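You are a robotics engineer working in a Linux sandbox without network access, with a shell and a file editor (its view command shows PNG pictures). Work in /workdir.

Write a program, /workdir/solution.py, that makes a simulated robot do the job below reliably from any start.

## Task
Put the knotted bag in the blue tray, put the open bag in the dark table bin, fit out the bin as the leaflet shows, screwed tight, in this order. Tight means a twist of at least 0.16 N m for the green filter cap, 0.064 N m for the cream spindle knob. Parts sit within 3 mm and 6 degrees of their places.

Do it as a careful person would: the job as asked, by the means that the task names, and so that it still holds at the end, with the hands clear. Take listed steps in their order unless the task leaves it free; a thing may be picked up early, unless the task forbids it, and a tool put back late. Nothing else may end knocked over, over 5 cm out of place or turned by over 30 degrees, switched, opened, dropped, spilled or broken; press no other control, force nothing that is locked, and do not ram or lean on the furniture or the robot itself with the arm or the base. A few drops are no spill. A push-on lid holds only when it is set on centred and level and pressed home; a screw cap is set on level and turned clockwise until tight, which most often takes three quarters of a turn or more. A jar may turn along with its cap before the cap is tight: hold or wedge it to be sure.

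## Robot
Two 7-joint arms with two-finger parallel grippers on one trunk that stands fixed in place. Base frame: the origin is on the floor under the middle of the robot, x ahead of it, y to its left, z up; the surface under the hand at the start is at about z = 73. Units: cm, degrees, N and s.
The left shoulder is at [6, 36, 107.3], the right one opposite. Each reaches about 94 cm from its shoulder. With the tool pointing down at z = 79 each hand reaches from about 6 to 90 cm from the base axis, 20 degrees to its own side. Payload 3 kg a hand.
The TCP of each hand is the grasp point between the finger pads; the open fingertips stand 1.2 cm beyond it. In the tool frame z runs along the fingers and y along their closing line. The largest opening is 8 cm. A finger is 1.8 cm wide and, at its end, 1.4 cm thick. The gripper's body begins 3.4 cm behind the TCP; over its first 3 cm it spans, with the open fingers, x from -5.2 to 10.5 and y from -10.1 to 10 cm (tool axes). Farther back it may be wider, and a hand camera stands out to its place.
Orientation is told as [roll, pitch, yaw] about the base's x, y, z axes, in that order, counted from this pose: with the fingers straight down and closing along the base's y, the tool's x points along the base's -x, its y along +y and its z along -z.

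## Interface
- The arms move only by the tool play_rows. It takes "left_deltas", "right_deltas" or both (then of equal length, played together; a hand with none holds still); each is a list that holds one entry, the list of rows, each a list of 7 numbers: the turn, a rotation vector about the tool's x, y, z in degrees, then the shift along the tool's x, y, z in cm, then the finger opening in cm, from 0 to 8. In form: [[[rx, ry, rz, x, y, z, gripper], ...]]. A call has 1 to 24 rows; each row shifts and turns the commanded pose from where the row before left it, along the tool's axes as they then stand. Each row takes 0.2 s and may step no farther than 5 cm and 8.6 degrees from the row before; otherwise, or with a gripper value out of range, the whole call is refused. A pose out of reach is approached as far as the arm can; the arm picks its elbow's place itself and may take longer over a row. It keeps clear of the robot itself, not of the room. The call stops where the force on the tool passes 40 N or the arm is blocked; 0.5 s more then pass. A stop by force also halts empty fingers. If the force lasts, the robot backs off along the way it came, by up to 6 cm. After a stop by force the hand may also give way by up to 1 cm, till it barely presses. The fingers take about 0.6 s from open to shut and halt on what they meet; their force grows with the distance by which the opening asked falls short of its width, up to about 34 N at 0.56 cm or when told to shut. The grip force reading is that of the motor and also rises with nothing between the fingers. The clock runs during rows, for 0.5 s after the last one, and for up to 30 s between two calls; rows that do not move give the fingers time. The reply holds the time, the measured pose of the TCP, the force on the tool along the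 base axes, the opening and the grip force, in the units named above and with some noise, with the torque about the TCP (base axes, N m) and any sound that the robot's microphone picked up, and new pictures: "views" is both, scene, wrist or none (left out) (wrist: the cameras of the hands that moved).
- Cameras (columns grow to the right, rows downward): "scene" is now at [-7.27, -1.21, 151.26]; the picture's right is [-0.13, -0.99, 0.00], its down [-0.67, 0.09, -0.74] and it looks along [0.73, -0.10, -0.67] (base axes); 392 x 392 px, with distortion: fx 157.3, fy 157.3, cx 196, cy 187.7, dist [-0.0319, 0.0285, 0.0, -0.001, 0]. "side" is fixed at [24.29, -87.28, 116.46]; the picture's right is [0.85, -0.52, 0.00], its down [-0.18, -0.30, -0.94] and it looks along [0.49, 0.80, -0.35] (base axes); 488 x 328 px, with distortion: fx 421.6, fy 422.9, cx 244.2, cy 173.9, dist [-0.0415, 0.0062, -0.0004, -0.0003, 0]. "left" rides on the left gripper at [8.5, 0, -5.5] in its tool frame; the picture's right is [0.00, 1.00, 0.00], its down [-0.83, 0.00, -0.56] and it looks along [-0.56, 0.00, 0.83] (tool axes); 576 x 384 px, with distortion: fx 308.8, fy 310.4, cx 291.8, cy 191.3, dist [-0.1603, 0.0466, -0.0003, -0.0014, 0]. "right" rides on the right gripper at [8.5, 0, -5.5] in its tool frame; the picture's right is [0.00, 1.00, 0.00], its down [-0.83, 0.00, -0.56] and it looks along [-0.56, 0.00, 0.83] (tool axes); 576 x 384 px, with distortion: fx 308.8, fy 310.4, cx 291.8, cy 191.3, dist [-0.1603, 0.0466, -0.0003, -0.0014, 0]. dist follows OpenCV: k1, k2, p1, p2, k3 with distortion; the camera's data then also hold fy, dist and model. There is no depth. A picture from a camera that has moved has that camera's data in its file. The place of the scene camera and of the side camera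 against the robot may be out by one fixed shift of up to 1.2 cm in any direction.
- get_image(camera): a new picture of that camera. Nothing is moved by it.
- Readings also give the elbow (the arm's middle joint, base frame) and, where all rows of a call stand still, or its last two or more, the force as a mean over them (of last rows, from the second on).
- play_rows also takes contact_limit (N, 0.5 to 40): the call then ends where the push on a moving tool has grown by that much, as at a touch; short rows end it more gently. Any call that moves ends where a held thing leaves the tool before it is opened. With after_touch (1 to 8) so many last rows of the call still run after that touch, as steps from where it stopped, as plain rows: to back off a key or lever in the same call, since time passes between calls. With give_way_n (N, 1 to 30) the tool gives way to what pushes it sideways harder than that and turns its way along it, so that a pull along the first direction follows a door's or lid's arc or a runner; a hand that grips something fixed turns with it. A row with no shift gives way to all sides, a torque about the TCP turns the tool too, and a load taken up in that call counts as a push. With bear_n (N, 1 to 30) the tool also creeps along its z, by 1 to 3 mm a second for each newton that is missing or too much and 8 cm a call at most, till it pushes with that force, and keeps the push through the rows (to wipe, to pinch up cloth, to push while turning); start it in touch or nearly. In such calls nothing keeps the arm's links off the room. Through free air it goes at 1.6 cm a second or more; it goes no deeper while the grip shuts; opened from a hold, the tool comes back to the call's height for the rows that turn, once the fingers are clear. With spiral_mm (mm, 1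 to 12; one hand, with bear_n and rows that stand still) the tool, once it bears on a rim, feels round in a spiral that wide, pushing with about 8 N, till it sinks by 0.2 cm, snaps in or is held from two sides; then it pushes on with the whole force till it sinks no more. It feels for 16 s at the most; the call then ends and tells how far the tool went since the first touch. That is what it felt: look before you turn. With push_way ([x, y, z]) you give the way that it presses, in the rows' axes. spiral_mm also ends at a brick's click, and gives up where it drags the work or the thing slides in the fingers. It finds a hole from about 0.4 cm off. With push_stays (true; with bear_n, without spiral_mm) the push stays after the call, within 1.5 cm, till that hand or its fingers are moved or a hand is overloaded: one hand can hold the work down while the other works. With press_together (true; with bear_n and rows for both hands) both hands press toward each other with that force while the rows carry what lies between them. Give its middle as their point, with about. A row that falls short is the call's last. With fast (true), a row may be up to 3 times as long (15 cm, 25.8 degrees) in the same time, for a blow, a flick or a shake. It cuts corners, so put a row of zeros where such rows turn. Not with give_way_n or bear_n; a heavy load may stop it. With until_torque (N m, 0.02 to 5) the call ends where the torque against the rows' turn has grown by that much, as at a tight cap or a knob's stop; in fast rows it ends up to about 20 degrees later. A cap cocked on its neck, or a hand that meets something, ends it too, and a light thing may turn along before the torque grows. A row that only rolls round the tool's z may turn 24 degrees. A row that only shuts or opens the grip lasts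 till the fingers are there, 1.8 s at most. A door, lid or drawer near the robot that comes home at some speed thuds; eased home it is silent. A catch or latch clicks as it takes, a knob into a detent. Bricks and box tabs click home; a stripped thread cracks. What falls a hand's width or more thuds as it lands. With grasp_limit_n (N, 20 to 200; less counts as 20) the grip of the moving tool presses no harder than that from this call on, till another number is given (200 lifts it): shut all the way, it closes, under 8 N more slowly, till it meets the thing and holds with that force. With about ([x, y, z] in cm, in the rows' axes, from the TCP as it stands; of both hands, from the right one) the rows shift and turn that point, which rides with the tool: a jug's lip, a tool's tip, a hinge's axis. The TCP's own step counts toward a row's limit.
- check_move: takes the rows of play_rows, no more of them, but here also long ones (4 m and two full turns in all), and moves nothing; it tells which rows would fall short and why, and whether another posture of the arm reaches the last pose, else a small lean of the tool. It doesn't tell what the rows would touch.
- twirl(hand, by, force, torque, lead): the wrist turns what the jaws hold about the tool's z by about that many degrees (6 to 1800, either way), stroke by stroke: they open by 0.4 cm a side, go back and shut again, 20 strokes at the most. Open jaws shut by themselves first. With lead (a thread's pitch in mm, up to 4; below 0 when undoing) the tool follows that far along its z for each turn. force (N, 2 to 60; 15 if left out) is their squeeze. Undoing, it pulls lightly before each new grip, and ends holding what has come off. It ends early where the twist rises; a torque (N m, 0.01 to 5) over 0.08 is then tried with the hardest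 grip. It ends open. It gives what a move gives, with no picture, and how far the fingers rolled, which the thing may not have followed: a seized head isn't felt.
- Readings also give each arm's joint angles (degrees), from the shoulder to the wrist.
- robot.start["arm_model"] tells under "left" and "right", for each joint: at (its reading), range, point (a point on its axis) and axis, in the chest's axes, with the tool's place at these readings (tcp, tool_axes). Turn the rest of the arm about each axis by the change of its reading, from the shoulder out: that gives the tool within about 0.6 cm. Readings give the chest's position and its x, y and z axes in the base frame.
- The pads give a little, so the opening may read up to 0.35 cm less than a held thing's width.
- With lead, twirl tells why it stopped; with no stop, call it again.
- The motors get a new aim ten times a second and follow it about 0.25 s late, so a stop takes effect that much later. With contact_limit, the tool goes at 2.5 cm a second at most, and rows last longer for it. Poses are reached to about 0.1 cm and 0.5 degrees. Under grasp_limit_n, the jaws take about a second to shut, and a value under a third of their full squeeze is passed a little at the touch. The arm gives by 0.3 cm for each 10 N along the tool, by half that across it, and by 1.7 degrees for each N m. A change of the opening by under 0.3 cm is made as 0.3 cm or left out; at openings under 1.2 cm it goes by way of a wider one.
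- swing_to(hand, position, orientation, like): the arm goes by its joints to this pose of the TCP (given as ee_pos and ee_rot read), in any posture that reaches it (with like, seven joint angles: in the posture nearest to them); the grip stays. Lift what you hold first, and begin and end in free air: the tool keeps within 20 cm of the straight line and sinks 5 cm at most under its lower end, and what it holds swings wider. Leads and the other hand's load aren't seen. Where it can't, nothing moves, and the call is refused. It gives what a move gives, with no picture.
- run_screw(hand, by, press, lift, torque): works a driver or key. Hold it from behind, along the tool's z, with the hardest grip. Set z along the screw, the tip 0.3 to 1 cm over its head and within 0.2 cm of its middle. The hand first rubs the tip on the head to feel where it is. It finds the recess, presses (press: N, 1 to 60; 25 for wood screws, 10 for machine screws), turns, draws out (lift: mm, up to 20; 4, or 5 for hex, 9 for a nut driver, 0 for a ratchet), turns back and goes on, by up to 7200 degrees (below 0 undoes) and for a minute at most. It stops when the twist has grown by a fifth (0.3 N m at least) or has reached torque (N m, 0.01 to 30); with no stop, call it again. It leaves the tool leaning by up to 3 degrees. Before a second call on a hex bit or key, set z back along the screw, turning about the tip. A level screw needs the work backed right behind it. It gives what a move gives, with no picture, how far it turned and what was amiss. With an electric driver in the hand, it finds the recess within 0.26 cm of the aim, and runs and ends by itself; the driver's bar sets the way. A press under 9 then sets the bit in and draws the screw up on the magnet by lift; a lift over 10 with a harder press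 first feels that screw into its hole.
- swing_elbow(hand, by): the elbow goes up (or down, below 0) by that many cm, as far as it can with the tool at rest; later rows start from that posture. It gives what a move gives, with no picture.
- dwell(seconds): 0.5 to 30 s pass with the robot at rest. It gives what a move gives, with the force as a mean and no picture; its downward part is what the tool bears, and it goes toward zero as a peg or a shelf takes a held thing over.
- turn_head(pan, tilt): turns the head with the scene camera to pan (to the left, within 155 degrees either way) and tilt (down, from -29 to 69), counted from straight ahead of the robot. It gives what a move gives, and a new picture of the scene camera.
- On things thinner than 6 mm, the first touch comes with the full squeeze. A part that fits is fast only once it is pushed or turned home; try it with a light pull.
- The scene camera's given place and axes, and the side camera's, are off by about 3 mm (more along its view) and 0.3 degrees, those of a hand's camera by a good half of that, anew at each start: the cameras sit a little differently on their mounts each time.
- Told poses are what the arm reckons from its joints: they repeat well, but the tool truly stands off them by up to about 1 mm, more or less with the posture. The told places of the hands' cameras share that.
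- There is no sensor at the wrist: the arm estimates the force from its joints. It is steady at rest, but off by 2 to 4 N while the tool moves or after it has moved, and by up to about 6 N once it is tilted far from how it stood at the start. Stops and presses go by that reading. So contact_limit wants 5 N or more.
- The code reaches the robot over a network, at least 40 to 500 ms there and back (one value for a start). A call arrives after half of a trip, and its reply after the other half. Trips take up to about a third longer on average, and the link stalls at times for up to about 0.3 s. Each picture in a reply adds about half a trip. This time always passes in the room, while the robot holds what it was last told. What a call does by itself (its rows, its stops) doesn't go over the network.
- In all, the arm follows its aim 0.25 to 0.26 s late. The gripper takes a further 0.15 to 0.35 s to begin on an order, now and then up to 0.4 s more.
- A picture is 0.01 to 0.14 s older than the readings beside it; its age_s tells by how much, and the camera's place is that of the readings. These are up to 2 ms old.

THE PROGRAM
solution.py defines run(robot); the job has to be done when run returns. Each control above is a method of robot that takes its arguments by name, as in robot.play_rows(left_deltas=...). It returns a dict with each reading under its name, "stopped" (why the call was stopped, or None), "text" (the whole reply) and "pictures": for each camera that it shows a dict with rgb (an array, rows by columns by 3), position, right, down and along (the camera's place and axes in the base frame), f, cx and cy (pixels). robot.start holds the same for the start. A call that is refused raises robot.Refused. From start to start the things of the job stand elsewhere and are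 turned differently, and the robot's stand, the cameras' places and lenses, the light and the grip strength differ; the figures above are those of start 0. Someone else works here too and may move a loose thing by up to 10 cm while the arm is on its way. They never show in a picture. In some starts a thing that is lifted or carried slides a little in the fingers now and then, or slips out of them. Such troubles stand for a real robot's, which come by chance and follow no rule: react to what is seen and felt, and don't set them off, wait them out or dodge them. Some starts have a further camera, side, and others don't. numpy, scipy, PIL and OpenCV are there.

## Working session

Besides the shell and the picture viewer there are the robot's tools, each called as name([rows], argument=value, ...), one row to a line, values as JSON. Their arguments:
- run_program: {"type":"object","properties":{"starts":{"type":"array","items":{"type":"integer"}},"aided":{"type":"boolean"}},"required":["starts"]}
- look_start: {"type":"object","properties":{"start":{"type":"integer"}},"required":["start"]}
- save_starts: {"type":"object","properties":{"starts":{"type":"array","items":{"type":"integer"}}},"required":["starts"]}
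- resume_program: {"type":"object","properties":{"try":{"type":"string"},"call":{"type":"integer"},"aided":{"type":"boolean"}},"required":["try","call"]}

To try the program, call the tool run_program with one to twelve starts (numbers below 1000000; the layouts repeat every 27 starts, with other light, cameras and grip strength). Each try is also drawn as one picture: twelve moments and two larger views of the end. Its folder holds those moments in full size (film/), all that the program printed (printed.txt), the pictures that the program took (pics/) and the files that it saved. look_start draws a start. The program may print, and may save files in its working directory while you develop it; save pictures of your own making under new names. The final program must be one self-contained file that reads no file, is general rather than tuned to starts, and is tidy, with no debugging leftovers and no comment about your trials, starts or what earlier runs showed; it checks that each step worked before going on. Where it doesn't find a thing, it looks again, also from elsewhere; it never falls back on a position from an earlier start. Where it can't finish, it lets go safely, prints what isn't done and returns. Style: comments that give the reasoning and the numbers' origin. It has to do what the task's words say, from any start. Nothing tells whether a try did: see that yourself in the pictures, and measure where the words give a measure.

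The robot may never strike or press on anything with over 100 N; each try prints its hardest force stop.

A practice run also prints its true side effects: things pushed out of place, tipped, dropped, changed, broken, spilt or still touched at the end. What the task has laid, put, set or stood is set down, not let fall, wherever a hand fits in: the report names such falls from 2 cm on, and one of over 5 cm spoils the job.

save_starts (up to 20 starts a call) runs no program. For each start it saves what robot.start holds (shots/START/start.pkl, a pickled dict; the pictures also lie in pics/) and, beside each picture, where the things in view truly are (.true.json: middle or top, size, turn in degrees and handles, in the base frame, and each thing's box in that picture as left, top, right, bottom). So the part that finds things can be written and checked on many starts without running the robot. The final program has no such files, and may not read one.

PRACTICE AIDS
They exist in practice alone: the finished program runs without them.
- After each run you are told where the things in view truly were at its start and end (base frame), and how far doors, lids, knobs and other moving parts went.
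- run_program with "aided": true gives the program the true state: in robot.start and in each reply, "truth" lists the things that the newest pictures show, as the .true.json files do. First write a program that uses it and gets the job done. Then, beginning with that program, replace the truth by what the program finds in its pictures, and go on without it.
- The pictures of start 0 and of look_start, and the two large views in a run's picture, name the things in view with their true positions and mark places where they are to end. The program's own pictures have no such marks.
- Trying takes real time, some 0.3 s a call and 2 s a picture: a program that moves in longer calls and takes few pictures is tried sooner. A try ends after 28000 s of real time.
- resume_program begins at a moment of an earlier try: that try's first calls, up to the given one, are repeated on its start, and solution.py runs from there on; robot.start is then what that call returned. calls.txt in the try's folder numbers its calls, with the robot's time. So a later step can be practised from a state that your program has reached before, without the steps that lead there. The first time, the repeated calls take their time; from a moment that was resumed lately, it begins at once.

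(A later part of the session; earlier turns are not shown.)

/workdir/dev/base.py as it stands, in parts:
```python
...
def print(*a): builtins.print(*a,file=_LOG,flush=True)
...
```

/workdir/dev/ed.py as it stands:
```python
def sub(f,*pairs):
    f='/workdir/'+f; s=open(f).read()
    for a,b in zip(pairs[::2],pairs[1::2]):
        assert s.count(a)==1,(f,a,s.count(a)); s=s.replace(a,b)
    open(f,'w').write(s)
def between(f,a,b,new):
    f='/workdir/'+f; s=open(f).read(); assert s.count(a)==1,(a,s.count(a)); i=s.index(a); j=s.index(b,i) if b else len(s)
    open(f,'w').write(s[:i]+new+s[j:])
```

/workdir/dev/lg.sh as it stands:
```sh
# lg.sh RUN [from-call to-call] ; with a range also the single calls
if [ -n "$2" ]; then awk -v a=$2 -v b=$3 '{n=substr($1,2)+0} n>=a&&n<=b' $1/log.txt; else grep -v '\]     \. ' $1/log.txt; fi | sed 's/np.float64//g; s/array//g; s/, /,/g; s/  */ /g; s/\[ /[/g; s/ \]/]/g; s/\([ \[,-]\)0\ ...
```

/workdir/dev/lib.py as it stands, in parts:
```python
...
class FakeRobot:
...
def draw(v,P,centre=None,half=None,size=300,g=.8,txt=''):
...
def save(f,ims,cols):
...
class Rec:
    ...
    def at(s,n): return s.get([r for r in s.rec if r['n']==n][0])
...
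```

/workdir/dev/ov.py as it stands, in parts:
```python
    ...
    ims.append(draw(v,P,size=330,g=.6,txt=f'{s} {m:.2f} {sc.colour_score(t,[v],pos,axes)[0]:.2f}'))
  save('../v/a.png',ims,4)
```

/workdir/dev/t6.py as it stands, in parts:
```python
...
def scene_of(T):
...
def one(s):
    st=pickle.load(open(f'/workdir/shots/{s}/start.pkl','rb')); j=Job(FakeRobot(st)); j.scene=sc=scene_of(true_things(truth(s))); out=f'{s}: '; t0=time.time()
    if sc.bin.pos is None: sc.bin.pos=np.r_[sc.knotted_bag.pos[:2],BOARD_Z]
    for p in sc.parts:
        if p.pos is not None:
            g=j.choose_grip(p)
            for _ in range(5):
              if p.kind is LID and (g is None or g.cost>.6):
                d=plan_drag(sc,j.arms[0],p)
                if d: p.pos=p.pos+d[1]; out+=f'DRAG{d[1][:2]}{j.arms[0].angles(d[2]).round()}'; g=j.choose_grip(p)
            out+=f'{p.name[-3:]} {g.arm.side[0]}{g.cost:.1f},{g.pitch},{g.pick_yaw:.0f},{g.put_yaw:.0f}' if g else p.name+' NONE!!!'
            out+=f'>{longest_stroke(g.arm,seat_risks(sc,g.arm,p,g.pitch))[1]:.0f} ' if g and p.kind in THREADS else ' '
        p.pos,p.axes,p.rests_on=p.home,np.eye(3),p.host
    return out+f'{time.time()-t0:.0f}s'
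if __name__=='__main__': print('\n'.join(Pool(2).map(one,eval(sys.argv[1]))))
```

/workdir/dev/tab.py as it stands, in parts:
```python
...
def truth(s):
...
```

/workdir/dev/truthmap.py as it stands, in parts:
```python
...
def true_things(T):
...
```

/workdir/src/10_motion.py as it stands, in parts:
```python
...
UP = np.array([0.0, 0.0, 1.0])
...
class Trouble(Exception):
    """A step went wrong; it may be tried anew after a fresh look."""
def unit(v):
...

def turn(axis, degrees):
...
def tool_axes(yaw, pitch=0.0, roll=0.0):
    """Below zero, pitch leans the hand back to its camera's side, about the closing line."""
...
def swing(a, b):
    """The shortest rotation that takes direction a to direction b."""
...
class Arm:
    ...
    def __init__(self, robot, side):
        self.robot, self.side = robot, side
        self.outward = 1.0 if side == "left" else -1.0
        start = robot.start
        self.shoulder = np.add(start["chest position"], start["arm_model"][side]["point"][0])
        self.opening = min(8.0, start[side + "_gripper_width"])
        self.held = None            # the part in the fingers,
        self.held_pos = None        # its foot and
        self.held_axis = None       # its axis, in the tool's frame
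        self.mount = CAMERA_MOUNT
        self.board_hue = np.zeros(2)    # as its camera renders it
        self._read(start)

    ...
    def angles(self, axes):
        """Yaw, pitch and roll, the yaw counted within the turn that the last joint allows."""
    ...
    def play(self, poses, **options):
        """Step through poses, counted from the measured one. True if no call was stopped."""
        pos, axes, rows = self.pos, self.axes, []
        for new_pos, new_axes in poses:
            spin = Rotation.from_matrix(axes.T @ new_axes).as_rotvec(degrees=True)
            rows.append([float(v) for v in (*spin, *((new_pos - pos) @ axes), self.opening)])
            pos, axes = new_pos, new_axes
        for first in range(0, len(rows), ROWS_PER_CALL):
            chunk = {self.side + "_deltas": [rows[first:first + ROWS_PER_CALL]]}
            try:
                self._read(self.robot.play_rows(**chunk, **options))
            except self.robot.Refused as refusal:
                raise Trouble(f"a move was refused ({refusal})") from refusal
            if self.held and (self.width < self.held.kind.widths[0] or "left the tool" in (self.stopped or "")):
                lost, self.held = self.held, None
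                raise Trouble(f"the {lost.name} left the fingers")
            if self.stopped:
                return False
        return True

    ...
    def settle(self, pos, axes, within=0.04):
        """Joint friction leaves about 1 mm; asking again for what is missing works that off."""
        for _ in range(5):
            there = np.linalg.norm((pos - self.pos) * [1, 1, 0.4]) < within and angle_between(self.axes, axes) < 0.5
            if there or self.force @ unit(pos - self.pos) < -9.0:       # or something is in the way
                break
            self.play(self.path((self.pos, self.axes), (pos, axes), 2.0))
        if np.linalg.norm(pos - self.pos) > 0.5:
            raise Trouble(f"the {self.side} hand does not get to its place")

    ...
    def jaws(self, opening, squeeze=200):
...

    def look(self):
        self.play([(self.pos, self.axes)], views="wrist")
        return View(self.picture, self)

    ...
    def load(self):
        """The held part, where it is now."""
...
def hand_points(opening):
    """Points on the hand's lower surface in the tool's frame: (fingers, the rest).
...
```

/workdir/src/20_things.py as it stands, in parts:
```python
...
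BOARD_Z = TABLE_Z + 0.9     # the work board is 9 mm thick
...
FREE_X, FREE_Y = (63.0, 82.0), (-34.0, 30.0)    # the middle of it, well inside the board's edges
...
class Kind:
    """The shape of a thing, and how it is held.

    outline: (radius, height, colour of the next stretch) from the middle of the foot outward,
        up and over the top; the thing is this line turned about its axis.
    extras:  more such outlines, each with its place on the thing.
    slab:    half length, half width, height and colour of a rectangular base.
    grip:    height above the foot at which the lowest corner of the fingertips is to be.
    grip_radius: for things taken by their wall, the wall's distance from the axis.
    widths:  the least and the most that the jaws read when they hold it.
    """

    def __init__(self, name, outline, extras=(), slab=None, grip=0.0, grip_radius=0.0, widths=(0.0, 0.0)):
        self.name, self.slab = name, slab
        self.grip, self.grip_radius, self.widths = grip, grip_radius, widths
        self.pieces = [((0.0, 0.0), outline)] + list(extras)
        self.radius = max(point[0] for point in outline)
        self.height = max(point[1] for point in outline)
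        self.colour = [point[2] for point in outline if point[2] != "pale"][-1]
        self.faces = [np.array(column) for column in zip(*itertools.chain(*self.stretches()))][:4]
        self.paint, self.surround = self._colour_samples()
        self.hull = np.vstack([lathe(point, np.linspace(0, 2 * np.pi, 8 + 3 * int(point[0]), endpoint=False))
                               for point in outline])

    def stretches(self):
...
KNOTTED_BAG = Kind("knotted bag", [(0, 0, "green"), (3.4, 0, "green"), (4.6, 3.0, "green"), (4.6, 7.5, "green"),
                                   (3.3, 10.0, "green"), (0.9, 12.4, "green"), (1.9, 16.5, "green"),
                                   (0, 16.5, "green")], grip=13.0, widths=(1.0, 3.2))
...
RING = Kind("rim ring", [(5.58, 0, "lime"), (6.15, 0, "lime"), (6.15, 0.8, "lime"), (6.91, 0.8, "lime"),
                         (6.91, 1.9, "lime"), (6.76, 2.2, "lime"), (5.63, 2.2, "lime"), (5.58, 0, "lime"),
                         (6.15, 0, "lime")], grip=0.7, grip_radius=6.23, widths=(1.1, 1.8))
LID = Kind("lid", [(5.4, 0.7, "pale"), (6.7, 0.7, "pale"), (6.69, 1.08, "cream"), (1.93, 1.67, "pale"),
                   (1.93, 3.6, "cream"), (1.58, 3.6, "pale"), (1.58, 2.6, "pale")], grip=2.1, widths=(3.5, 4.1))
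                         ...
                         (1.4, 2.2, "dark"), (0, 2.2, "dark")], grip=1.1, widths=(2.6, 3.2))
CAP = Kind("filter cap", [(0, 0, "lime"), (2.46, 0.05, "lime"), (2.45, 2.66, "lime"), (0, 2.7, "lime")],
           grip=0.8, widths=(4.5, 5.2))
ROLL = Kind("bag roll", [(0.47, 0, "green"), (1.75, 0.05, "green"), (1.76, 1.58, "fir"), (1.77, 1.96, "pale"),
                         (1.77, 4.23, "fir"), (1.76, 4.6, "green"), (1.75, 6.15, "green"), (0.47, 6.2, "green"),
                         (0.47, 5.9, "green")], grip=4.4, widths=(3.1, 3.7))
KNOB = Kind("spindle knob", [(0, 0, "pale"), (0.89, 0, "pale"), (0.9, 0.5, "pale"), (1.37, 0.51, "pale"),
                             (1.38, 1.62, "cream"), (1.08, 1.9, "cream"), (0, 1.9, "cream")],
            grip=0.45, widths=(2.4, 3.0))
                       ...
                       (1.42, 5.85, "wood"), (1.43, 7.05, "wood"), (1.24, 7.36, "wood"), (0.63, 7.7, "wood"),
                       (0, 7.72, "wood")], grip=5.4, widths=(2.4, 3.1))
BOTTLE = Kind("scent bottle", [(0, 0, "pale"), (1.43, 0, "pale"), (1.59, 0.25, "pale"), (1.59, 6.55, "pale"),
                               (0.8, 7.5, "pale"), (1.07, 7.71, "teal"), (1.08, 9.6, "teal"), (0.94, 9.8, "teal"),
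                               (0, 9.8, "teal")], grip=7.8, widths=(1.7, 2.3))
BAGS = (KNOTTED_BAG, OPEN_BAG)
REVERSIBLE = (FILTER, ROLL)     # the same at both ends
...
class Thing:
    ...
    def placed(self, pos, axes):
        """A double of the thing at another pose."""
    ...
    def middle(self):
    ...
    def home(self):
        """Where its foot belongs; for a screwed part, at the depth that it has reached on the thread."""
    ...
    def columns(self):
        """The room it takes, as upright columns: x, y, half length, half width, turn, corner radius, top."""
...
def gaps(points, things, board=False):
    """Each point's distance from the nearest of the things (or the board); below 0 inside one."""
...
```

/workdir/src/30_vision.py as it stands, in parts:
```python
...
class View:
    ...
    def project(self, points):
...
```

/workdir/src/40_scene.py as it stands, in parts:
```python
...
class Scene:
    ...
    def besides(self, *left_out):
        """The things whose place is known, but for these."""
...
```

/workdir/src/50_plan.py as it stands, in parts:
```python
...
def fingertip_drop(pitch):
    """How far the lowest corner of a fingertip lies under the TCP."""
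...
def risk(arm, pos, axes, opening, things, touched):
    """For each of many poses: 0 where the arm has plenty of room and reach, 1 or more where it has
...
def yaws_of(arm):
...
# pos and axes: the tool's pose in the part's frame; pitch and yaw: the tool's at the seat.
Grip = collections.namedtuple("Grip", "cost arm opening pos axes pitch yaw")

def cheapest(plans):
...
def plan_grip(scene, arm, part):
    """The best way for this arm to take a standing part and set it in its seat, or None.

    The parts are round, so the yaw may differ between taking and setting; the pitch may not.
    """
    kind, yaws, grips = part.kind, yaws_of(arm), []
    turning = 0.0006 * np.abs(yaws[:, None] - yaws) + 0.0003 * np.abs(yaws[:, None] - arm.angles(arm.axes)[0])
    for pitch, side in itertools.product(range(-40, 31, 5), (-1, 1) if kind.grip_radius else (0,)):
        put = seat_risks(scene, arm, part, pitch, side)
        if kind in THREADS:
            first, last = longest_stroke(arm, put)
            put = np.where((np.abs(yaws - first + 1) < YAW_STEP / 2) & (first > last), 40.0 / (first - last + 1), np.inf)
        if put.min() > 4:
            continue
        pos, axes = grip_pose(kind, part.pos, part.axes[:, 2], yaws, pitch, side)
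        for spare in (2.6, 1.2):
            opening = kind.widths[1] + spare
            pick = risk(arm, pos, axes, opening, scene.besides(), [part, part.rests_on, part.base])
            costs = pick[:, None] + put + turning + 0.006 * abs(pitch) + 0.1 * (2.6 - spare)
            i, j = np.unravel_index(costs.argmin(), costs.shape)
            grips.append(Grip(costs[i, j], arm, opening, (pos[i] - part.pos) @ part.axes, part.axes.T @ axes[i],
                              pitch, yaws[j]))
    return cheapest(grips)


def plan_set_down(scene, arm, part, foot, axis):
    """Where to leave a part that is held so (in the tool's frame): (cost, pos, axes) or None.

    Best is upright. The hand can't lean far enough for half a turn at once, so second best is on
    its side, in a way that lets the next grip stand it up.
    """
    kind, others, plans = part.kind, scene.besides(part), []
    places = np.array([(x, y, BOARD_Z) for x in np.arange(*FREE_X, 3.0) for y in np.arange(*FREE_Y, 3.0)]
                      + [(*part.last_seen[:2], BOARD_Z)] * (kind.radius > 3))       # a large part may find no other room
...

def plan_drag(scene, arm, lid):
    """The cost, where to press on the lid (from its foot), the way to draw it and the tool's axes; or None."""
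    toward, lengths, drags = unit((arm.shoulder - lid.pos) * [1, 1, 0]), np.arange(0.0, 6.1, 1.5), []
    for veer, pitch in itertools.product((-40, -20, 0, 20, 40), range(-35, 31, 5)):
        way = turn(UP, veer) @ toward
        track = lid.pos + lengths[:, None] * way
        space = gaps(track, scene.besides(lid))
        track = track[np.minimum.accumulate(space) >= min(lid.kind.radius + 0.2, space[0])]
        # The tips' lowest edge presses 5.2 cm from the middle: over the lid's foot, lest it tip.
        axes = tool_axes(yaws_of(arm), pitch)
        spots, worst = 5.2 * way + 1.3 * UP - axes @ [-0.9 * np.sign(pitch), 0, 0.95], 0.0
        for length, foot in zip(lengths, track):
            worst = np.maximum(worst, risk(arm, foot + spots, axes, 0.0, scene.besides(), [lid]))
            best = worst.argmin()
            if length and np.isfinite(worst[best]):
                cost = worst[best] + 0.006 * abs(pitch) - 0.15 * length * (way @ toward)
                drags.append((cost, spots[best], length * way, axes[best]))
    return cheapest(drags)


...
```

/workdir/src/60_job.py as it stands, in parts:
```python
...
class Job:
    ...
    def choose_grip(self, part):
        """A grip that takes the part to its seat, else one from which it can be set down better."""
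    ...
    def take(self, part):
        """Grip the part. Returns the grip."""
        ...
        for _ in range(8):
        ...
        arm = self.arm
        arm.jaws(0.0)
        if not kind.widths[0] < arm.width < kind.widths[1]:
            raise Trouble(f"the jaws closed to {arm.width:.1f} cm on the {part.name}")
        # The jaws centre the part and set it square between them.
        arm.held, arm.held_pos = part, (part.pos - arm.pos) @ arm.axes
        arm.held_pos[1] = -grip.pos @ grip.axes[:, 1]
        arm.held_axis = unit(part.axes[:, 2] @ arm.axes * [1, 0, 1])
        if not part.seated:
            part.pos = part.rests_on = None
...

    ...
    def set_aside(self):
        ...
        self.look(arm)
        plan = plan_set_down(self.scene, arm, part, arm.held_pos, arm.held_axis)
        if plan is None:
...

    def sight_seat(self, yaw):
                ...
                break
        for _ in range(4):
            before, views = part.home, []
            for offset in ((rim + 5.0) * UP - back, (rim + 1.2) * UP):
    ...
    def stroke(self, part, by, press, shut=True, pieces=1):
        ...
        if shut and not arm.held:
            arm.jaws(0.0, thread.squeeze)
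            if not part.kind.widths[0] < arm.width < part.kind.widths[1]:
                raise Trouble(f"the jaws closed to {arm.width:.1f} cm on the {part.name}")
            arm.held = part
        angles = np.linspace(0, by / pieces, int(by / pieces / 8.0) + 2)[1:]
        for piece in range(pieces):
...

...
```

```bash
cd /workdir/dev && cat > pv.py <<'E'
# pv.py run:n ... plain pictures
from lib import *
ims=[]
for s in sys.argv[1:]:
    run,n=s.split(':'); r,a,sc,part,v=Rec(run).at(int(n))
    im=cv2.resize(np.clip(v.image,0,255).astype(np.uint8)[::-1,::-1],(432,288)); cv2.putText(im,s,(2,12),0,.4,(255,0,0)); ims.append(im)
save('../v/a.png',ims,3)
E
for s in 4 7 9; do W=240 sh lg.sh ../runs/022_start$s | grep 'make_out\|TROUBLE\|EVENT\|grip' | tail -n +3 | head -22; echo; done; python pv.py 022_start11:35 022_start15:35 022_start18:35 022_start14:60
```

```text
[44 105s] grip rim ring ('left',.07,4.4,([-55., -5., -3.]),0,-55.0) 1.4s
[51 127s] EVENT drop rim ring [75.02 20. 93.47]
[53 130s] TROUBLE the rim ring left the fingers
[63 148s] make_out rim ring 4 ((0.79),([79.03,22.69,74.49]),([-.08, .07, .99])) ((0.16),([78.73,23.05,73.41]),([.07,-.05, 1.])) 1.1s ERR [.23 -.21 .79] yaw -53.0 tilt 6
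[68 168s] make_out rim ring 2 [78.94 22.76 75.59] ((0.15),([78.69,22.94,74.1]),([.02,.01,1.])) ((0.02),([79.22,23.04,73.18]),([-.04,-.03, 1.])) .8s ERR [-.11 .04 .4] yaw -53.0 tilt 6
[72 176s] make_out rim ring 2 [72.79 13.24 73.9] .2s []
[77 190s] make_out rim ring 2 [73.15 3.35 87.63] .0s []
[77 190s] TROUBLE the rim ring is not to be seen
[87 207s] make_out rim ring 4 ((0.78),([79.05,22.71,74.49]),([-.09, .07, .99])) ((0.28),([78.95,22.89,76.78]),([.04,-.08,-1.])) 1.0s ERR [.25 -.19 .79] yaw -53.0 tilt 6
[92 226s] make_out rim ring 2 [78.96 22.79 75.58] ((0.45),([78.91,22.9 ,74.3]),([-.05, .05, 1.])) ((0.06),([78.72,23.53,73.1]),([.03,-. , 1.])) .9s ERR [.11 -. .6] yaw -53.0 tilt 6
[92 226s] grip rim ring ('left',.08,4.4,([-40., -4., -.]),0,-40.0) 1.8s
[110 268s] grip lid ('left',.25,6.699999999999999,([-65.,-30., -.]),-30,-65.0) .6s

[43 106s] grip rim ring ('left',.03,4.4,([25.,-1., 1.]),0,25.0) 1.6s
[62 150s] grip lid ('left',.24,6.699999999999999,([-70.,-25., -.]),-25,-70.0) .8s
[72 174s] EVENT drop lid [82.27 17.43 95.46]
[74 177s] TROUBLE the lid left the fingers
[84 196s] make_out lid 4 ((0.2),([84.12,16.15,73.99]),([.02,-.03, 1.])) ((0.18),([83.84,15.86,73.56]),([.14,.02,.99])) 2.9s ERR [.52 -.25 .79] yaw -110.0 tilt 11
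[89 212s] make_out lid 2 [78.24 11.54 89.9] ((0.22),([83.1 ,16.37,76.47]),([-.1 ,-.01,-.99])) ((0.2),([83.43,16.26,77.67]),([.02, .01,-1.])) 1.0s ERR [-.5 -.03 3.27] yaw -110.0 tilt 11
[94 229s] make_out lid 2 [73.02 8.55 89.09] ((-.48),([77.89, 8.01,92.23]),([-. , .01,-1.])) ((-.51),([76.13,13.29,93.42]),([. ,-.01,-1.])) .5s ERR [-5.71 -8.39 19.03] yaw -110.0 tilt 11
[99 243s] make_out lid 2 [84.15 16.09 75.79] ((0.08),([83.31,16.2 ,74.09]),([.08,-. , 1.])) ((0.02),([83.56,16.68,77.72]),([-.04,-. ,-1.])) 1.8s ERR [-.29 -.2 .89] yaw -110.0 tilt 11
[104 259s] make_out lid 2 [69.88 -17.55 75.73] ((-.36),([71.11,-25.8 , 77.58]),([. ,-.01,-1.])) ((-.42),([66.01,-20.41, 76.66]),([-.01,-.01,-1.])) .9s ERR [-12.49 -42.2 4.38] yaw -110.0 tilt 11
[109 271s] make_out lid 2 [88.99 13.14 74.89] ((-.0),([83.42,17.03,73.03]),([-.03,-.01, 1.])) ((-.01),([83.01,16.58,74.18]),([.04,-.02, 1.])) 1.3s ERR [-.18 .63 -.17] yaw -110.0 tilt 11
[109 271s] grip lid None .3s
[109 271s] TROUBLE no grip on the lid is free and in reach
[119 290s] make_out lid 4 ((0.18),([83.86,16.22,74.16]),([.07,-.03, 1.])) ((0.06),([84.35,15.89,73.55]),([.02,-.01, 1.])) 2.9s ERR [.26 -.18 .96] yaw -110.0 tilt 11
[124 308s] make_out lid 2 [82.92 16.36 74.68] ((0.24),([83.31,16.43,76.69]),([-.12, . ,-.99])) ((0.24),([83.49,16.49,77.67]),([-.03,-.04,-1.])) 1.5s ERR [-.29 .03 3.49] yaw -110.0 tilt 11
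[129 326s] make_out lid 2 [73.03 8.52 89.05] ((-.45),([76.42,14.06,92.44]),([.02, .02,-1.])) ((-.47),([76.13,13.24,93.36]),([-.,-.,-1.])) .5s ERR [-7.18 -2.34 19.24] yaw -110.0 tilt 11
[133 332s] make_out lid 2 [85.73 9.02 74.91] ((-.12),([84.8 ,13.84,76.61]),([-.04, .02,-1.])) ((-.3),([84.21,14.11,77.48]),([.01,-. ,-1.])) .8s ERR [1.2 -2.56 3.41] yaw -110.0 tilt 11
[138 345s] make_out lid 2 [69.54 24.26 76.05] ((-.67),([68.14,24.17,77.61]),([.03, .01,-1.])) ((-.71),([70.14,25.79,76.74]),([-.03,-.03,-1.])) .8s ERR [-15.46 7.77 4.41] yaw -110.0 tilt 11
[142 354s] make_out lid 2 [83.98 24.9 75.71] ((-.03),([83.08,16.6 ,73.9]),([. ,.05,1.])) ((-.29),([83.16,16.62,73.18]),([-.01, .01, 1.])) 1.6s ERR [-.52 .2 .7] yaw -110.0 tilt 11
[142 354s] grip lid None .3s
[142 354s] TROUBLE no grip on the lid is free and in reach
[152 375s] make_out lid 4 ((0.21),([83.5 ,16.14,74.25]),([.14,. ,.99])) ((0.17),([83.84,15.85,73.55]),([.13,.01,.99])) 2.9s ERR [-.1 -.26 1.05] yaw -110.0 tilt 11
[157 393s] make_out lid 2 [83.09 16.43 74.9] ((0.28),([83.26,16.55,76.55]),([-.13,-.05,-.99])) ((0.25),([83.47,16.49,77.63]),([-.03,-.04,-1.])) 1.8s ERR [-.34 .15 3.35] yaw -110.0 tilt 11

[43 109s] grip rim ring ('left',.14,4.4,([50., 5.,-4.]),0,50.0) 1.2s
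[64 155s] grip lid None .7s
[71 174s] grip lid ('left',.56,6.699999999999999,([-50.,-35., -.]),-35,-50.0) .3s
[89 212s] grip filter ('right',.14,5.800000000000001,([-25.,-10., -.]),-10,-5.0) .9s
[94 228s] grip filter ('right',.3,5.800000000000001,([175., 30., .]),30,175.0) .8s
[102 253s] EVENT drop filter [72.2 -6.13 98.72]
[104 256s] TROUBLE the filter left the fingers
[115 278s] make_out filter 4 ((0.64),([63.77,-6.33,73.95]),([.02,. ,1.])) ((0.62),([63.64,-7.38,75.04]),([.14,.99,.01])) 8.3s ERR [-.23 -.03 .05] yaw -100.0 tilt 180
[121 304s] make_out filter 2 [63.79 -6.33 75.05] ((0.76),([63.97,-6.27,73.92]),([-.01, . , 1.])) ((0.36),([62.6 ,-6.62,75.52]),([.97, .25,-.06])) 1.7s ERR [-.03 .03 .02] yaw -100.0 tilt 180
[121 304s] grip filter ('right',.1,5.800000000000001,([30.,-10., -.]),-10,30.0) .9s
[138 345s] grip filter cap ('right',.39,7.800000000000001,([40.,-5., .]),-5,90.0) .9s
[145 366s] EVENT drop filter cap [72.77 -17.37 99.24]
[147 370s] TROUBLE the filter cap left the fingers
[157 387s] make_out filter cap 4 ((-.0),([64.11,-19.62, 76.62]),([.01, .01,-1.])) ((-.05),([64.13,-19.59, 73.91]),([-.01,-.01, 1.])) 4.3s ERR [-.09 -.02 2.72] yaw -70.0 tilt 180
[162 405s] make_out filter cap 2 [75.15 -10.5 75.32] ((-.31),([80.06,-6.68,91.67]),([.06,-. ,-1.])) ((-.33),([81.07,-7.56,92.71]),([.03, .06,-1.])) .4s ERR [15.86 12.92 17.77] yaw -70.0 tilt 180
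[166 415s] make_out filter cap 2 [78.09 -1.75 92.18] (-1.05,([70.06,-.89,77.75]),([.77,-.64, .])) (-1.05,([70.06,-.89,76.85]),([.77,-.64, .])) .1s ERR [5.86 18.71 3.85] yaw -70.0 tilt 180
[170 424s] make_out filter cap 2 [64.12 -19.61 75.27] ((0.01),([64.18,-19.6 , 73.9]),([.,.,1.])) ((-.1),([65.15,-19.9 , 75.32]),([-.98, .2 , .03])) 2.4s ERR [-.02 . -.] yaw -70.0 tilt 180
[170 424s] TROUBLE the filter cap is not to be seen
[180 443s] make_out filter cap 4 ((0.03),([64.14,-19.61, 76.63]),([-.01, . ,-1.])) ((0.01),([64.06,-19.62, 73.93]),([.03,-. , 1.])) 4.7s ERR [-.06 -.01 2.73] yaw -70.0 tilt 180
[185 461s] make_out filter cap 2 [64.53 -19.69 73.9] ((-.08),([64.07,-18.84, 75.41]),([-.19,-.98, .03])) ((-.14),([64.1 ,-18.85, 75.48]),([-.31,-.95, .02])) 1.7s ERR [-.13 .76 1.51] yaw -70.0 tilt 180
[189 473s] make_out filter cap 2 [78.1 -1.75 92.2] (-1.05,([81.34,-10.08, 77.77]),([-.17, .98, .])) (-1.05,([81.34,-10.08, 76.87]),([-.17, .98, .])) .1s ERR [17.14 9.52 3.87] yaw -70.0 tilt 180
[189 473s] TROUBLE the filter cap is not to be seen
```

View /workdir/v/a.png

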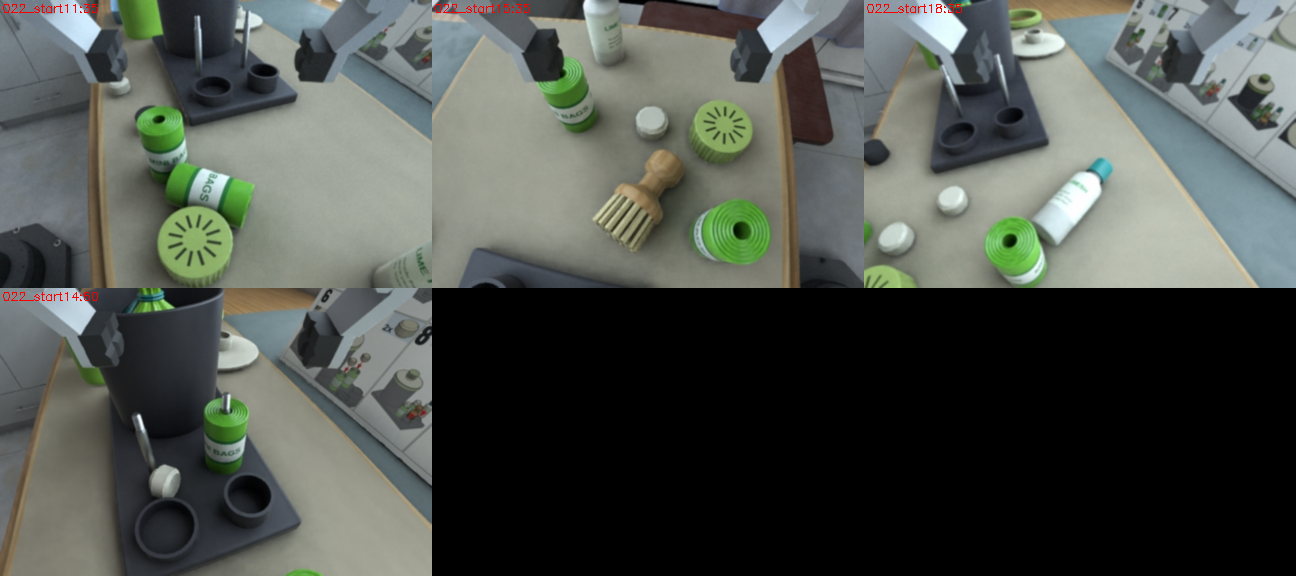

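```bash
cd /workdir/dev && cat > zv.py <<'E'
# zv.py run:n:truthname ... zoom on a thing's true place
from lib import *
ims=[]
for s in sys.argv[1:]:
    run,n,name=s.split(':'); r,a,sc,part,v=Rec(run).at(int(n))
    T=[t for t in r['truth'] if name in t['name'] and 'centre' in t]
    t=min(T,key=lambda t:np.linalg.norm(np.array(t['centre'])[:2]-a.pos[:2])); c=np.array(t['centre'])
    half=v.focal[0]*max(part.kind.radius,part.kind.height/2)*1.5/np.linalg.norm(c-v.eye)
    ims.append(draw(v,np.zeros((0,3)),centre=v.project(c),half=half,size=320,txt=s))
save('../v/a.png',ims,4)
E
python - <<'E'
from lib import *
for run in ('022_start9','022_start7','022_start4'):
    print(run,[r['n'] for r in Rec(run).rec])
E
python zv.py 022_start9:168:cap 022_start9:170:cap 022_start9:183:cap 022_start9:185:cap 022_start7:97:lid 022_start7:124:lid 022_start4:66:ring 022_start4:68:ring
```

```text
022_start9 [2, 4, 5, 6, 9, 10, 13, 15, 20, 22, 27, 29, 31, 35, 37, 43, 45, 47, 52, 54, 64, 66, 73, 75, 79, 81, 89, 92, 94, 97, 99, 110, 111, 114, 115, 118, 121, 123, 125, 129, 131, 138, 140, 142, 152, 153, 156, 157, 160, 162, 164, 166, 168, 170, 175, 176, 179, 180, 183, 185, 187, 189, 194, 195, 198, 199, 202, 204, 207, 209, 211, 213, 218, 219, 222, 223, 226, 228, 230, 232]
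022_start7 [2, 4, 5, 6, 9, 10, 13, 15, 20, 22, 27, 29, 31, 35, 37, 43, 45, 47, 51, 53, 62, 64, 66, 79, 80, 83, 84, 87, 89, 92, 94, 97, 99, 102, 104, 107, 109, 114, 115, 118, 119, 122, 124, 127, 129, 131, 133, 136, 138, 140, 142, 147, 148, 151, 152, 155, 157, 160, 162, 164, 166, 177, 178, 181, 182, 185, 187, 189, 191, 194, 196, 199, 201, 204, 206]
022_start4 [2, 4, 5, 6, 9, 10, 13, 15, 20, 22, 27, 29, 31, 36, 38, 44, 46, 48, 58, 59, 62, 63, 66, 68, 70, 72, 75, 77, 82, 83, 86, 87, 90, 92, 94, 96, 101, 103, 110, 112, 114, 120, 122, 130]
```

View /workdir/v/a.png

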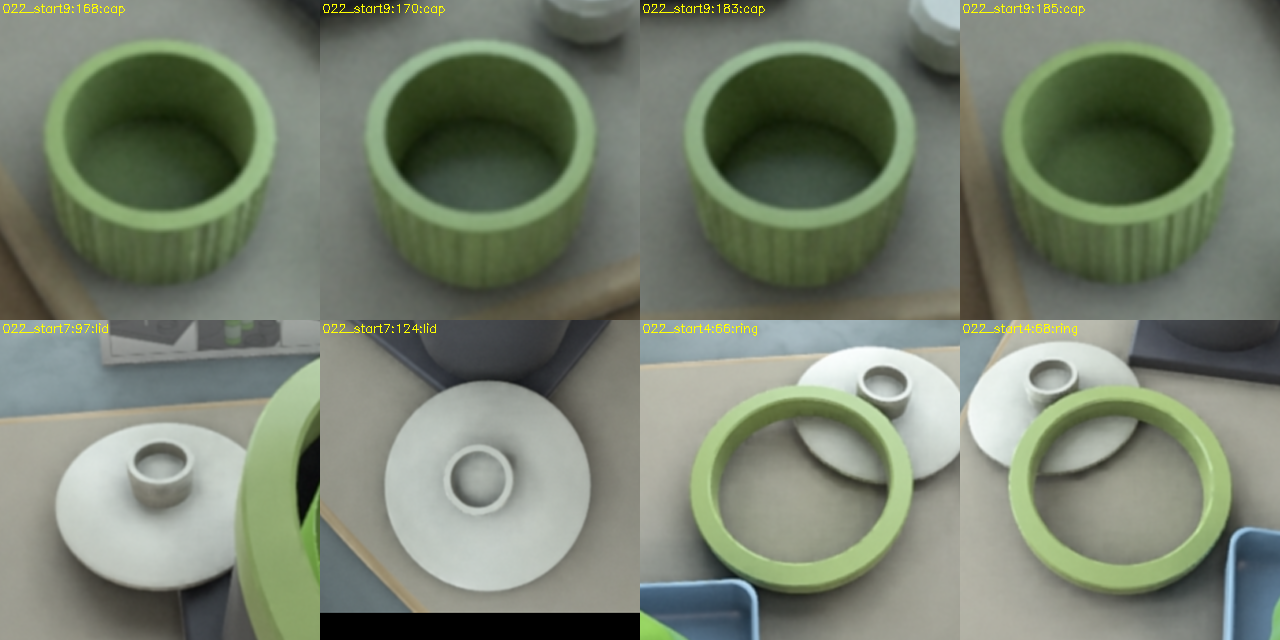

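```bash
cd /workdir && cat dev/t6.py dev/truthmap.py | head -50
cp -r src /workdir/dev/src_022
python - <<'E'
exec(open('/workdir/dev/ed.py').read())
sub('src/20_things.py',
'''    widths:  the least and the most that the jaws read when they hold it.
    """

    def __init__(self, name, outline, extras=(), slab=None, grip=0.0, grip_radius=0.0, widths=(0.0, 0.0)):
        self.name, self.slab = name, slab
        self.grip, self.grip_radius, self.widths = grip, grip_radius, widths
''','''    widths:  the least and the most that the jaws read when they hold it.
    holds:   more places to grip it once it has fallen over, as height and widths.
    """

    def __init__(self, name, outline, extras=(), slab=None, grip=0.0, grip_radius=0.0, widths=(0.0, 0.0), holds=()):
        self.name, self.slab = name, slab
        self.grip, self.grip_radius, self.widths = grip, grip_radius, widths
''',
'''        self.colour = [point[2] for point in outline if point[2] != "pale"][-1]
''','''        self.holds = [(min(grip + 1.0, self.height - 0.9), widths), *holds]
        self.colour = [point[2] for point in outline if point[2] != "pale"][-1]
''',
'''CAP = Kind("filter cap", [(0, 0, "lime"), (2.46, 0.05, "lime"), (2.45, 2.66, "lime"), (0, 2.7, "lime")],
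           grip=0.8, widths=(4.5, 5.2))''',
'''CAP = Kind("filter cap", [(0, 2.3, "black"), (2.04, 2.3, "black"), (2.04, 0, "lime"), (2.46, 0.03, "lime"),
                          (2.45, 2.66, "lime"), (0, 2.7, "lime")], grip=0.8, widths=(4.5, 5.2))''',
'''(0.47, 5.9, "green")], grip=4.4, widths=(3.1, 3.7))''',
'''(0.47, 5.9, "green")],
            grip=4.4, widths=(3.1, 3.7), holds=[(3.1, (3.1, 3.7)), (0.9, (3.1, 3.7))])''',
'''grip=5.4, widths=(2.4, 3.1))''','''grip=5.4, widths=(2.4, 3.1), holds=[(2.6, (3.4, 4.1))])''',
'''(0, 9.8, "teal")], grip=7.8, widths=(1.7, 2.3))''',
'''(0, 9.8, "teal")],
              grip=7.8, widths=(1.7, 2.3), holds=[(5.5, (2.8, 3.4)), (3.4, (2.8, 3.4)), (1.3, (2.8, 3.4))])''')
sub('src/10_motion.py',
'''        self.held_axis = None       # its axis, in the tool's frame
''','''        self.held_axis = None       # its axis, in the tool's frame
        self.held_width = 0.0       # the jaws read less than this only if it is gone
''',
'self.width < self.held.kind.widths[0] or','self.width < self.held_width or',
'''    def look(self):
        self.play([(self.pos, self.axes)], views''','''    def close_on(self, part, widths, squeeze=200):
        self.jaws(0.0, squeeze)
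        if not widths[0] < self.width < widths[1]:
            raise Trouble(f"the jaws closed to {self.width:.1f} cm on the {part.name}")
        self.held, self.held_width = part, widths[0]

    def look(self):
        self.play([(self.pos, self.axes)], views''')
sub('src/60_job.py',
'''        arm.jaws(0.0)
        if not kind.widths[0] < arm.width < kind.widths[1]:
            raise Trouble(f"the jaws closed to {arm.width:.1f} cm on the {part.name}")
        # The jaws centre the part and set it square between them.
        arm.held, arm.held_pos = part, (part.pos - arm.pos) @ arm.axes
        arm.held_pos[1] = -grip.pos @ grip.axes[:, 1]
        arm.held_axis = unit(part.axes[:, 2] @ arm.axes * [1, 0, 1])
''','''        arm.close_on(part, grip.widths)
        # The jaws centre the part and set it square between them.
        arm.held_pos, axis = (part.pos - arm.pos) @ arm.axes, part.axes[:, 2] @ arm.axes
        arm.held_pos[1] = -grip.pos @ grip.axes[:, 1]
        arm.held_axis = unit(axis * ([0, 1, 0] if abs(axis[1]) > 0.7 else [1, 0, 1]))
''',
'''            arm.jaws(0.0, thread.squeeze)
            if not part.kind.widths[0] < arm.width < part.kind.widths[1]:
                raise Trouble(f"the jaws closed to {arm.width:.1f} cm on the {part.name}")
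            arm.held = part
''','''            arm.close_on(part, part.kind.widths, thread.squeeze)
''',
'''        for _ in range(4):
            grip = self.take(part)''','''        for _ in range(5):
            grip = self.take(part)''',
'plan_set_down(self.scene, arm, part, arm.held_pos, arm.held_axis)','plan_set_down(self.scene, arm, part, arm.held_pos, arm.held_axis, arm.width + 1.0)')
sub('src/50_plan.py','"cost arm opening pos axes pitch yaw"','"cost arm opening widths pos axes pitch yaw"',
'''            grips.append(Grip(costs[i, j], arm, opening, (pos[i] - part.pos) @ part.axes, part.axes.T @ axes[i],
                              pitch, yaws[j]))''','''            grips.append(Grip(costs[i, j], arm, opening, kind.widths, (pos[i] - part.pos) @ part.axes,
                              part.axes.T @ axes[i], pitch, yaws[j]))''')
between('src/50_plan.py','def plan_set_down','def plan_drag','''def ways_to_rest(kind, foot, axis):
    """The pitches at which a part that is held so can be let go: (cost, pitch, height of the TCP, rest).

    Best is upright (rest 0). The hand can't lean far enough for half a turn at once, so second
    best is on its side (90), and last upside down (180).
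    """
    body, ways = foot + kind.hull @ swing(UP, axis).T, {}
    # Let go with its edge on the board, a part rights itself from half the lean that would topple it.
    slack = 0.5 * np.degrees(np.arctan(2 * kind.radius / kind.height))
    for pitch in range(-48, 61, 4):
        upward = tool_axes(0, pitch)[2]
        tilt = np.degrees(np.arccos(np.clip(abs(axis @ upward) if kind in REVERSIBLE else axis @ upward, -1, 1)))
        rest = 90 * round(tilt / 90)
        height = -(body @ upward).min()
        # Where the leaning hand would meet the board first, the part is let go a few mm early.
        early = max(0.7 - (hand_points(8.0)[1] @ upward).min() - height, fingertip_drop(pitch) + 0.1 - height, 0.0)
        if abs(tilt - rest) < (8.0 if rest else slack) and early < 1.3 and (rest != 90 or kind.height > kind.radius):
            cost = rest / 20 + 0.04 * abs(tilt - rest) + 1.5 * early + 0.002 * abs(pitch)
            ways.setdefault(rest, []).append((cost, pitch, height + early, rest))
    return sorted(way for alike in ways.values() for way in sorted(alike)[:3])


def plan_set_down(scene, arm, part, foot, axis, opening):
    """Where to leave a part that is held so (in the tool's frame): (cost, pos, axes) or None."""
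    kind, others, best = part.kind, scene.besides(part), None
    places = np.array([(x, y, BOARD_Z) for x in np.arange(*FREE_X, 3.0) for y in np.arange(*FREE_Y, 3.0)]
                      + [(*part.last_seen[:2], BOARD_Z)] * (kind.radius > 3))     # a large part may find no other room
    space = gaps(places, others)
    order = np.argsort(0.15 * np.linalg.norm(places - arm.shoulder, axis=1) - np.minimum(space, kind.radius + 8.0))
    for cost, pitch, height, rest in ways_to_rest(kind, foot, axis):
        spots = places[order[space[order] > max(kind.radius, kind.height / 2 * (rest == 90)) + 0.5][:8]]
        if kind is KNOTTED_BAG and not rest:
            spots = part.home[None]
        if not len(spots) or best and best[0] < cost:
            continue
        axes = np.tile(tool_axes(yaws_of(arm)[::4], pitch), (len(spots), 1, 1))
        spots = np.repeat(spots, len(axes) // len(spots), axis=0)
        pos = spots + height * UP - axes @ (foot + axis * kind.height / 2) * [1, 1, 0]
        costs = cost + risk(arm, pos, axes, opening, others, ()) + 0.2 * (1 + axes[:, 0, 0])
        if rest:
            # There has to be room for the next grip, which leans toward the part's top.
            top = axes @ axis * [1, 1, 0]
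            bearing = np.degrees(np.arctan2(top[:, 1], top[:, 0]))
            hold = spots + top * (kind.holds[0][0] - kind.height / 2) + (kind.radius + 0.3) * UP
            costs += np.minimum(*(risk(arm, hold, tool_axes(bearing + about, lean), kind.widths[1] + 1.0, others, ())
                                  for about, lean in ((0, 48), (180, -30))))
        best = cheapest([best, (costs.min(), pos[costs.argmin()], axes[costs.argmin()])])
    return best


def plan_rescue(scene, arm, part):
    """A grip on a part that lies over or is hemmed in, from which it can be set down better; or None."""
    kind, axis, grips = part.kind, part.axes[:, 2], []
    floor = (part.pos + kind.hull @ part.axes.T)[:, 2].min()
    # The closing line has to be level: square to the part's axis, or along it from end to end.
    bearing = np.degrees(np.arctan2(axis[1], axis[0]))
    holds = [(part.at(0, 0, height), widths, yaws) for height, widths in kind.holds
             for yaws in ([yaws_of(arm)] if abs(axis[2]) > 0.97 else [[bearing], [bearing + 180]])]
    if abs(axis[2]) < 0.25 and kind.height < 6.5:
        holds.append((part.middle + (kind.radius - 0.9) * UP, (kind.height - 0.4, kind.height + 0.3),
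                      [bearing - 90, bearing + 90]))
    # The room that the part takes is better told in its own frame than by upright columns.
    upright, others = [part.placed(np.zeros(3), np.eye(3))], scene.besides(part)
    for (point, widths, yaws), pitch, rise, side in itertools.product(
            holds, (-45, -38, -30, -20, -10, 0, 10, 20, 30, 40, 48, 56), (0.0, 0.6), {-kind.grip_radius, kind.grip_radius}):
        axes = tool_axes(yaws, pitch)
        pos = point + rise * UP + side * axes[..., 1]
        pos[:, 2] = np.maximum(pos[:, 2], floor + fingertip_drop(pitch) + 0.3)
        if gaps((pos[0] + hand_points(8.0)[1] @ axes[0].T - part.pos) @ part.axes, upright, solid=False).min() > 0.4:
            for spare in (2.0, 0.7):
                opening = min(widths[1] + spare, 8.0)
                costs = risk(arm, pos, axes, opening, others, ()) + 0.5 * rise + 0.15 * (2.0 - spare)
                grips.append(Grip(costs.min(), arm, opening, widths, (pos[costs.argmin()] - part.pos) @ part.axes,
                                  part.axes.T @ axes[costs.argmin()], None, None))
    hopes = [(grip.cost + way[0], grip) for grip in grips if np.isfinite(grip.cost)
             for way in ways_to_rest(kind, -grip.pos @ grip.axes, grip.axes[2])[:1]]
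    best = None
    for hope, grip in sorted(hopes, key=lambda hope: hope[0]):
        if best is None or hope + 0.5 < best.cost:
            if put := plan_set_down(scene, arm, part, -grip.pos @ grip.axes, grip.axes[2], grip.widths[1] + 0.8):
                best = cheapest([best, grip._replace(cost=grip.cost + put[0])])
    return best


''')
sub('src/50_plan.py','''        if gaps((pos[0] + hand_points(8.0)[1] @ axes[0].T - part.pos) @ part.axes, upright, solid=False).min() > 0.4:
''','''        body = (pos[0] + hand_points(8.0)[1] @ axes[0].T - part.pos) @ part.axes
        if np.maximum(gaps(body, upright), -body[:, 2]).min() > 0.4:
''')
E
cat > dev/t21.py <<'E'
# Monte Carlo of the rescue planner: t21.py "(parts)" trials [seed]
from t6 import *
rng=np.random.default_rng(int(sys.argv[3]) if len(sys.argv)>3 else 0)
def fall(sc,p):
    k=p.kind; a,b=p.pos.copy(),p.home; others=sc.besides(p); p.rests_on=None
    for _ in range(999):
        u=rng.random(); tilt=90 if u<(.85 if k.height>5 else .4) and k not in(RING,LID) else 180 if k in(CAP,KNOB) and u<.7 else 0
        ax=turn(UP,rng.uniform(0,360))@turn((0,1,0),tilt); m=a+(b-a)*rng.choice([0,rng.random()])+rng.normal(0,4,3)
        def put(m):
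            on=abs(m[0]-sc.bin.pos[0])<7 and abs(m[1]-sc.bin.pos[1]+5.5)<12.8
            pos=np.r_[m[:2],BOARD_Z+1.6*on+(k.radius if tilt==90 else k.height/2)]-ax[:,2]*k.height/2
            P=np.vstack([k.hull*[s,s,1] for s in(1,.5,0)]+[(k.hull+[0,0,k.height/2]*np.array([0,0,1]))*[1,1,.5]])
            return pos,gaps(pos+P@ax.T,others).min()
        pos,g=put(m)
        if g<0.02 or not 56<m[0]<88: continue
        if tilt==90 and rng.random()<.6:
            for _ in range(int(rng.uniform(10,80))):
                q,g=put(m+.1*ax[:,1])
                if g<0.02 or not 56<m[0]<88 or q[2]>pos[2]+.1: break
                m=m+.1*ax[:,1]; pos=q
        p.pos,p.axes=pos,ax; return tilt
def case(i,s):
    st=pickle.load(open(f'/workdir/shots/{s}/start.pkl','rb'))
    j=Job(FakeRobot(st)); j.scene=sc=scene_of(true_things(truth(s)))
    for p in sc.parts[:i]: p.pos,p.axes,p.rests_on=p.home,np.eye(3),p.host
    return j,sc,sc.parts[i]
def rescue(j,sc,p):
    o=''; k=p.kind
    for _ in range(5):
        g=j.choose_grip(p)
        if g is None: return o+' NONE',0
        if g.yaw is not None: return o+' ok',1
        foot,axis=-g.pos@g.axes,g.axes[2]; c,pos,ax=plan_set_down(sc,g.arm,p,foot,axis,g.widths[1]+.8)
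        o+=f' | {g.arm.side[0]} {g.cost:.1f} h{g.pos[2]:.1f}{"E" if abs(axis[1])>.7 else ""} {g.arm.angles(p.axes@g.axes)[:2].round()}>{pos.round()}{g.arm.angles(ax)[:2].round()}'
        a=ax@axis; m=pos+ax@foot+a*k.height/2; a=unit(a*[1,1,0]) if abs(a[2])<.7 else UP if a[2]>0 or k in REVERSIBLE else -UP
        p.pos=np.r_[m[:2],BOARD_Z+(k.height/2 if a[2] else k.radius)]-k.height/2*a; p.axes=swing(UP,a)
    return o+' LOOP',0
if __name__=='__main__':
  for i in eval(sys.argv[1]):
    n=0; T=0; N=int(sys.argv[2]); steps=0
    for trial in range(N):
        while 1:
            s=int(rng.integers(27)); j,sc,p=case(i,s)
            if all(t.pos is not None for t in sc.things): break
        t=fall(sc,p); d=f'{s} {p.name} {t} {(p.middle-sc.bin.pos).round(1)} x{p.middle[0]:.0f} b{np.degrees(np.arctan2(p.axes[1,2],p.axes[0,2])):.0f}'; t0=time.time()
        o,ok=rescue(j,sc,p); n+=ok; T+=time.time()-t0; steps+=o.count('|')
        if not ok or trial<2: print(d,o.replace('  ',' ').replace('.]',']').replace('. ',' '))
    print('==',p.name,n,'of',N,f'{T/N:.1f}s',steps)
E
cd dev; (python t21.py "(4,6,10)" 20 > /tmp/a.txt 2>&1 &) ; python t21.py "(5,8,11)" 20; cat /tmp/a.txt
```

```text
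# planner on all true layouts
from lib import *
import time,sys
from multiprocessing import Pool
def scene_of(T):
    sc=Scene(); T=list(T)
    for t in sc.things:
        c=[u for u in T if u.kind is t.kind]
        if c: T.remove(c[0]); t.pos,t.axes=c[0].pos,c[0].axes
    sc.knotted_bag.rests_on=sc.bin
    return sc
def one(s):
    st=pickle.load(open(f'/workdir/shots/{s}/start.pkl','rb')); j=Job(FakeRobot(st)); j.scene=sc=scene_of(true_things(truth(s))); out=f'{s}: '; t0=time.time()
    if sc.bin.pos is None: sc.bin.pos=np.r_[sc.knotted_bag.pos[:2],BOARD_Z]
    for p in sc.parts:
        if p.pos is not None:
            g=j.choose_grip(p)
            for _ in range(5):
              if p.kind is LID and (g is None or g.cost>.6):
                d=plan_drag(sc,j.arms[0],p)
                if d: p.pos=p.pos+d[1]; out+=f'DRAG{d[1][:2]}{j.arms[0].angles(d[2]).round()}'; g=j.choose_grip(p)
            out+=f'{p.name[-3:]} {g.arm.side[0]}{g.cost:.1f},{g.pitch},{g.pick_yaw:.0f},{g.put_yaw:.0f}' if g else p.name+' NONE!!!'
            out+=f'>{longest_stroke(g.arm,seat_risks(sc,g.arm,p,g.pitch))[1]:.0f} ' if g and p.kind in THREADS else ' '
        p.pos,p.axes,p.rests_on=p.home,np.eye(3),p.host
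    return out+f'{time.time()-t0:.0f}s'
if __name__=='__main__': print('\n'.join(Pool(2).map(one,eval(sys.argv[1]))))
KINDMAP={'knotted bag':KNOTTED_BAG,'open bag':OPEN_BAG,'green rim ring':RING,'cream bin lid':LID,'charcoal filter':FILTER,'small bag roll':ROLL,'round wooden brush':BRUSH,'small scent bottle':BOTTLE,'green filter cap':CAP,'cream spindle knob':KNOB,'blue tray':TRAY,'dark table bin':BIN}
def true_things(T):
    out=[]
    for t in T:
        k=KINDMAP.get(t['name'])
        if k is None or 'centre' not in t: continue
        th=Thing(k); c=np.array(t['centre'],float); th.raw=t
        th.pos=np.array([c[0],c[1],t['foot_top_z'][0] if 'foot_top_z' in t else t['top_z']-10.9])
        if k.slab:
            th.axes=turn(UP,t['yaw']+90); th.pos=th.pos-th.axes@[*k.slab[4],0]
        out.append(th)
    return out
22 filter cap 90 [-12.5 -29.5   2.5] x61 b15  | r 2.2 h1.8 [195 -10]>[ 63 -28 77][190 56] okTraceback (most recent call last):
  File "/workdir/dev/t21.py", line 43, in <module>
    s=int(rng.integers(27)); j,sc,p=case(i,s)
                                    ~~~~^^^^^
  File "/workdir/dev/t21.py", line 25, in case
    for p in sc.parts[:i]: p.pos,p.axes,p.rests_on=p.home,np.eye(3),p.host
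                                                   ^^^^^^
  File "/workdir/src/20_things.py", line 239, in home
    return self.host.at(*self.seat) + rest * UP
           ~~~~~~~~~~~~^^^^^^^^^^^^
  File "/workdir/src/20_things.py", line 250, in at
    return self.pos + self.axes @ np.array([x, y, z])
           ~~~~~~~~~^~~~~~~~~~~~~~~~~~~~~~~~~~~~~~~~~
TypeError: unsupported operand type(s) for +: 'NoneType' and 'float'
```

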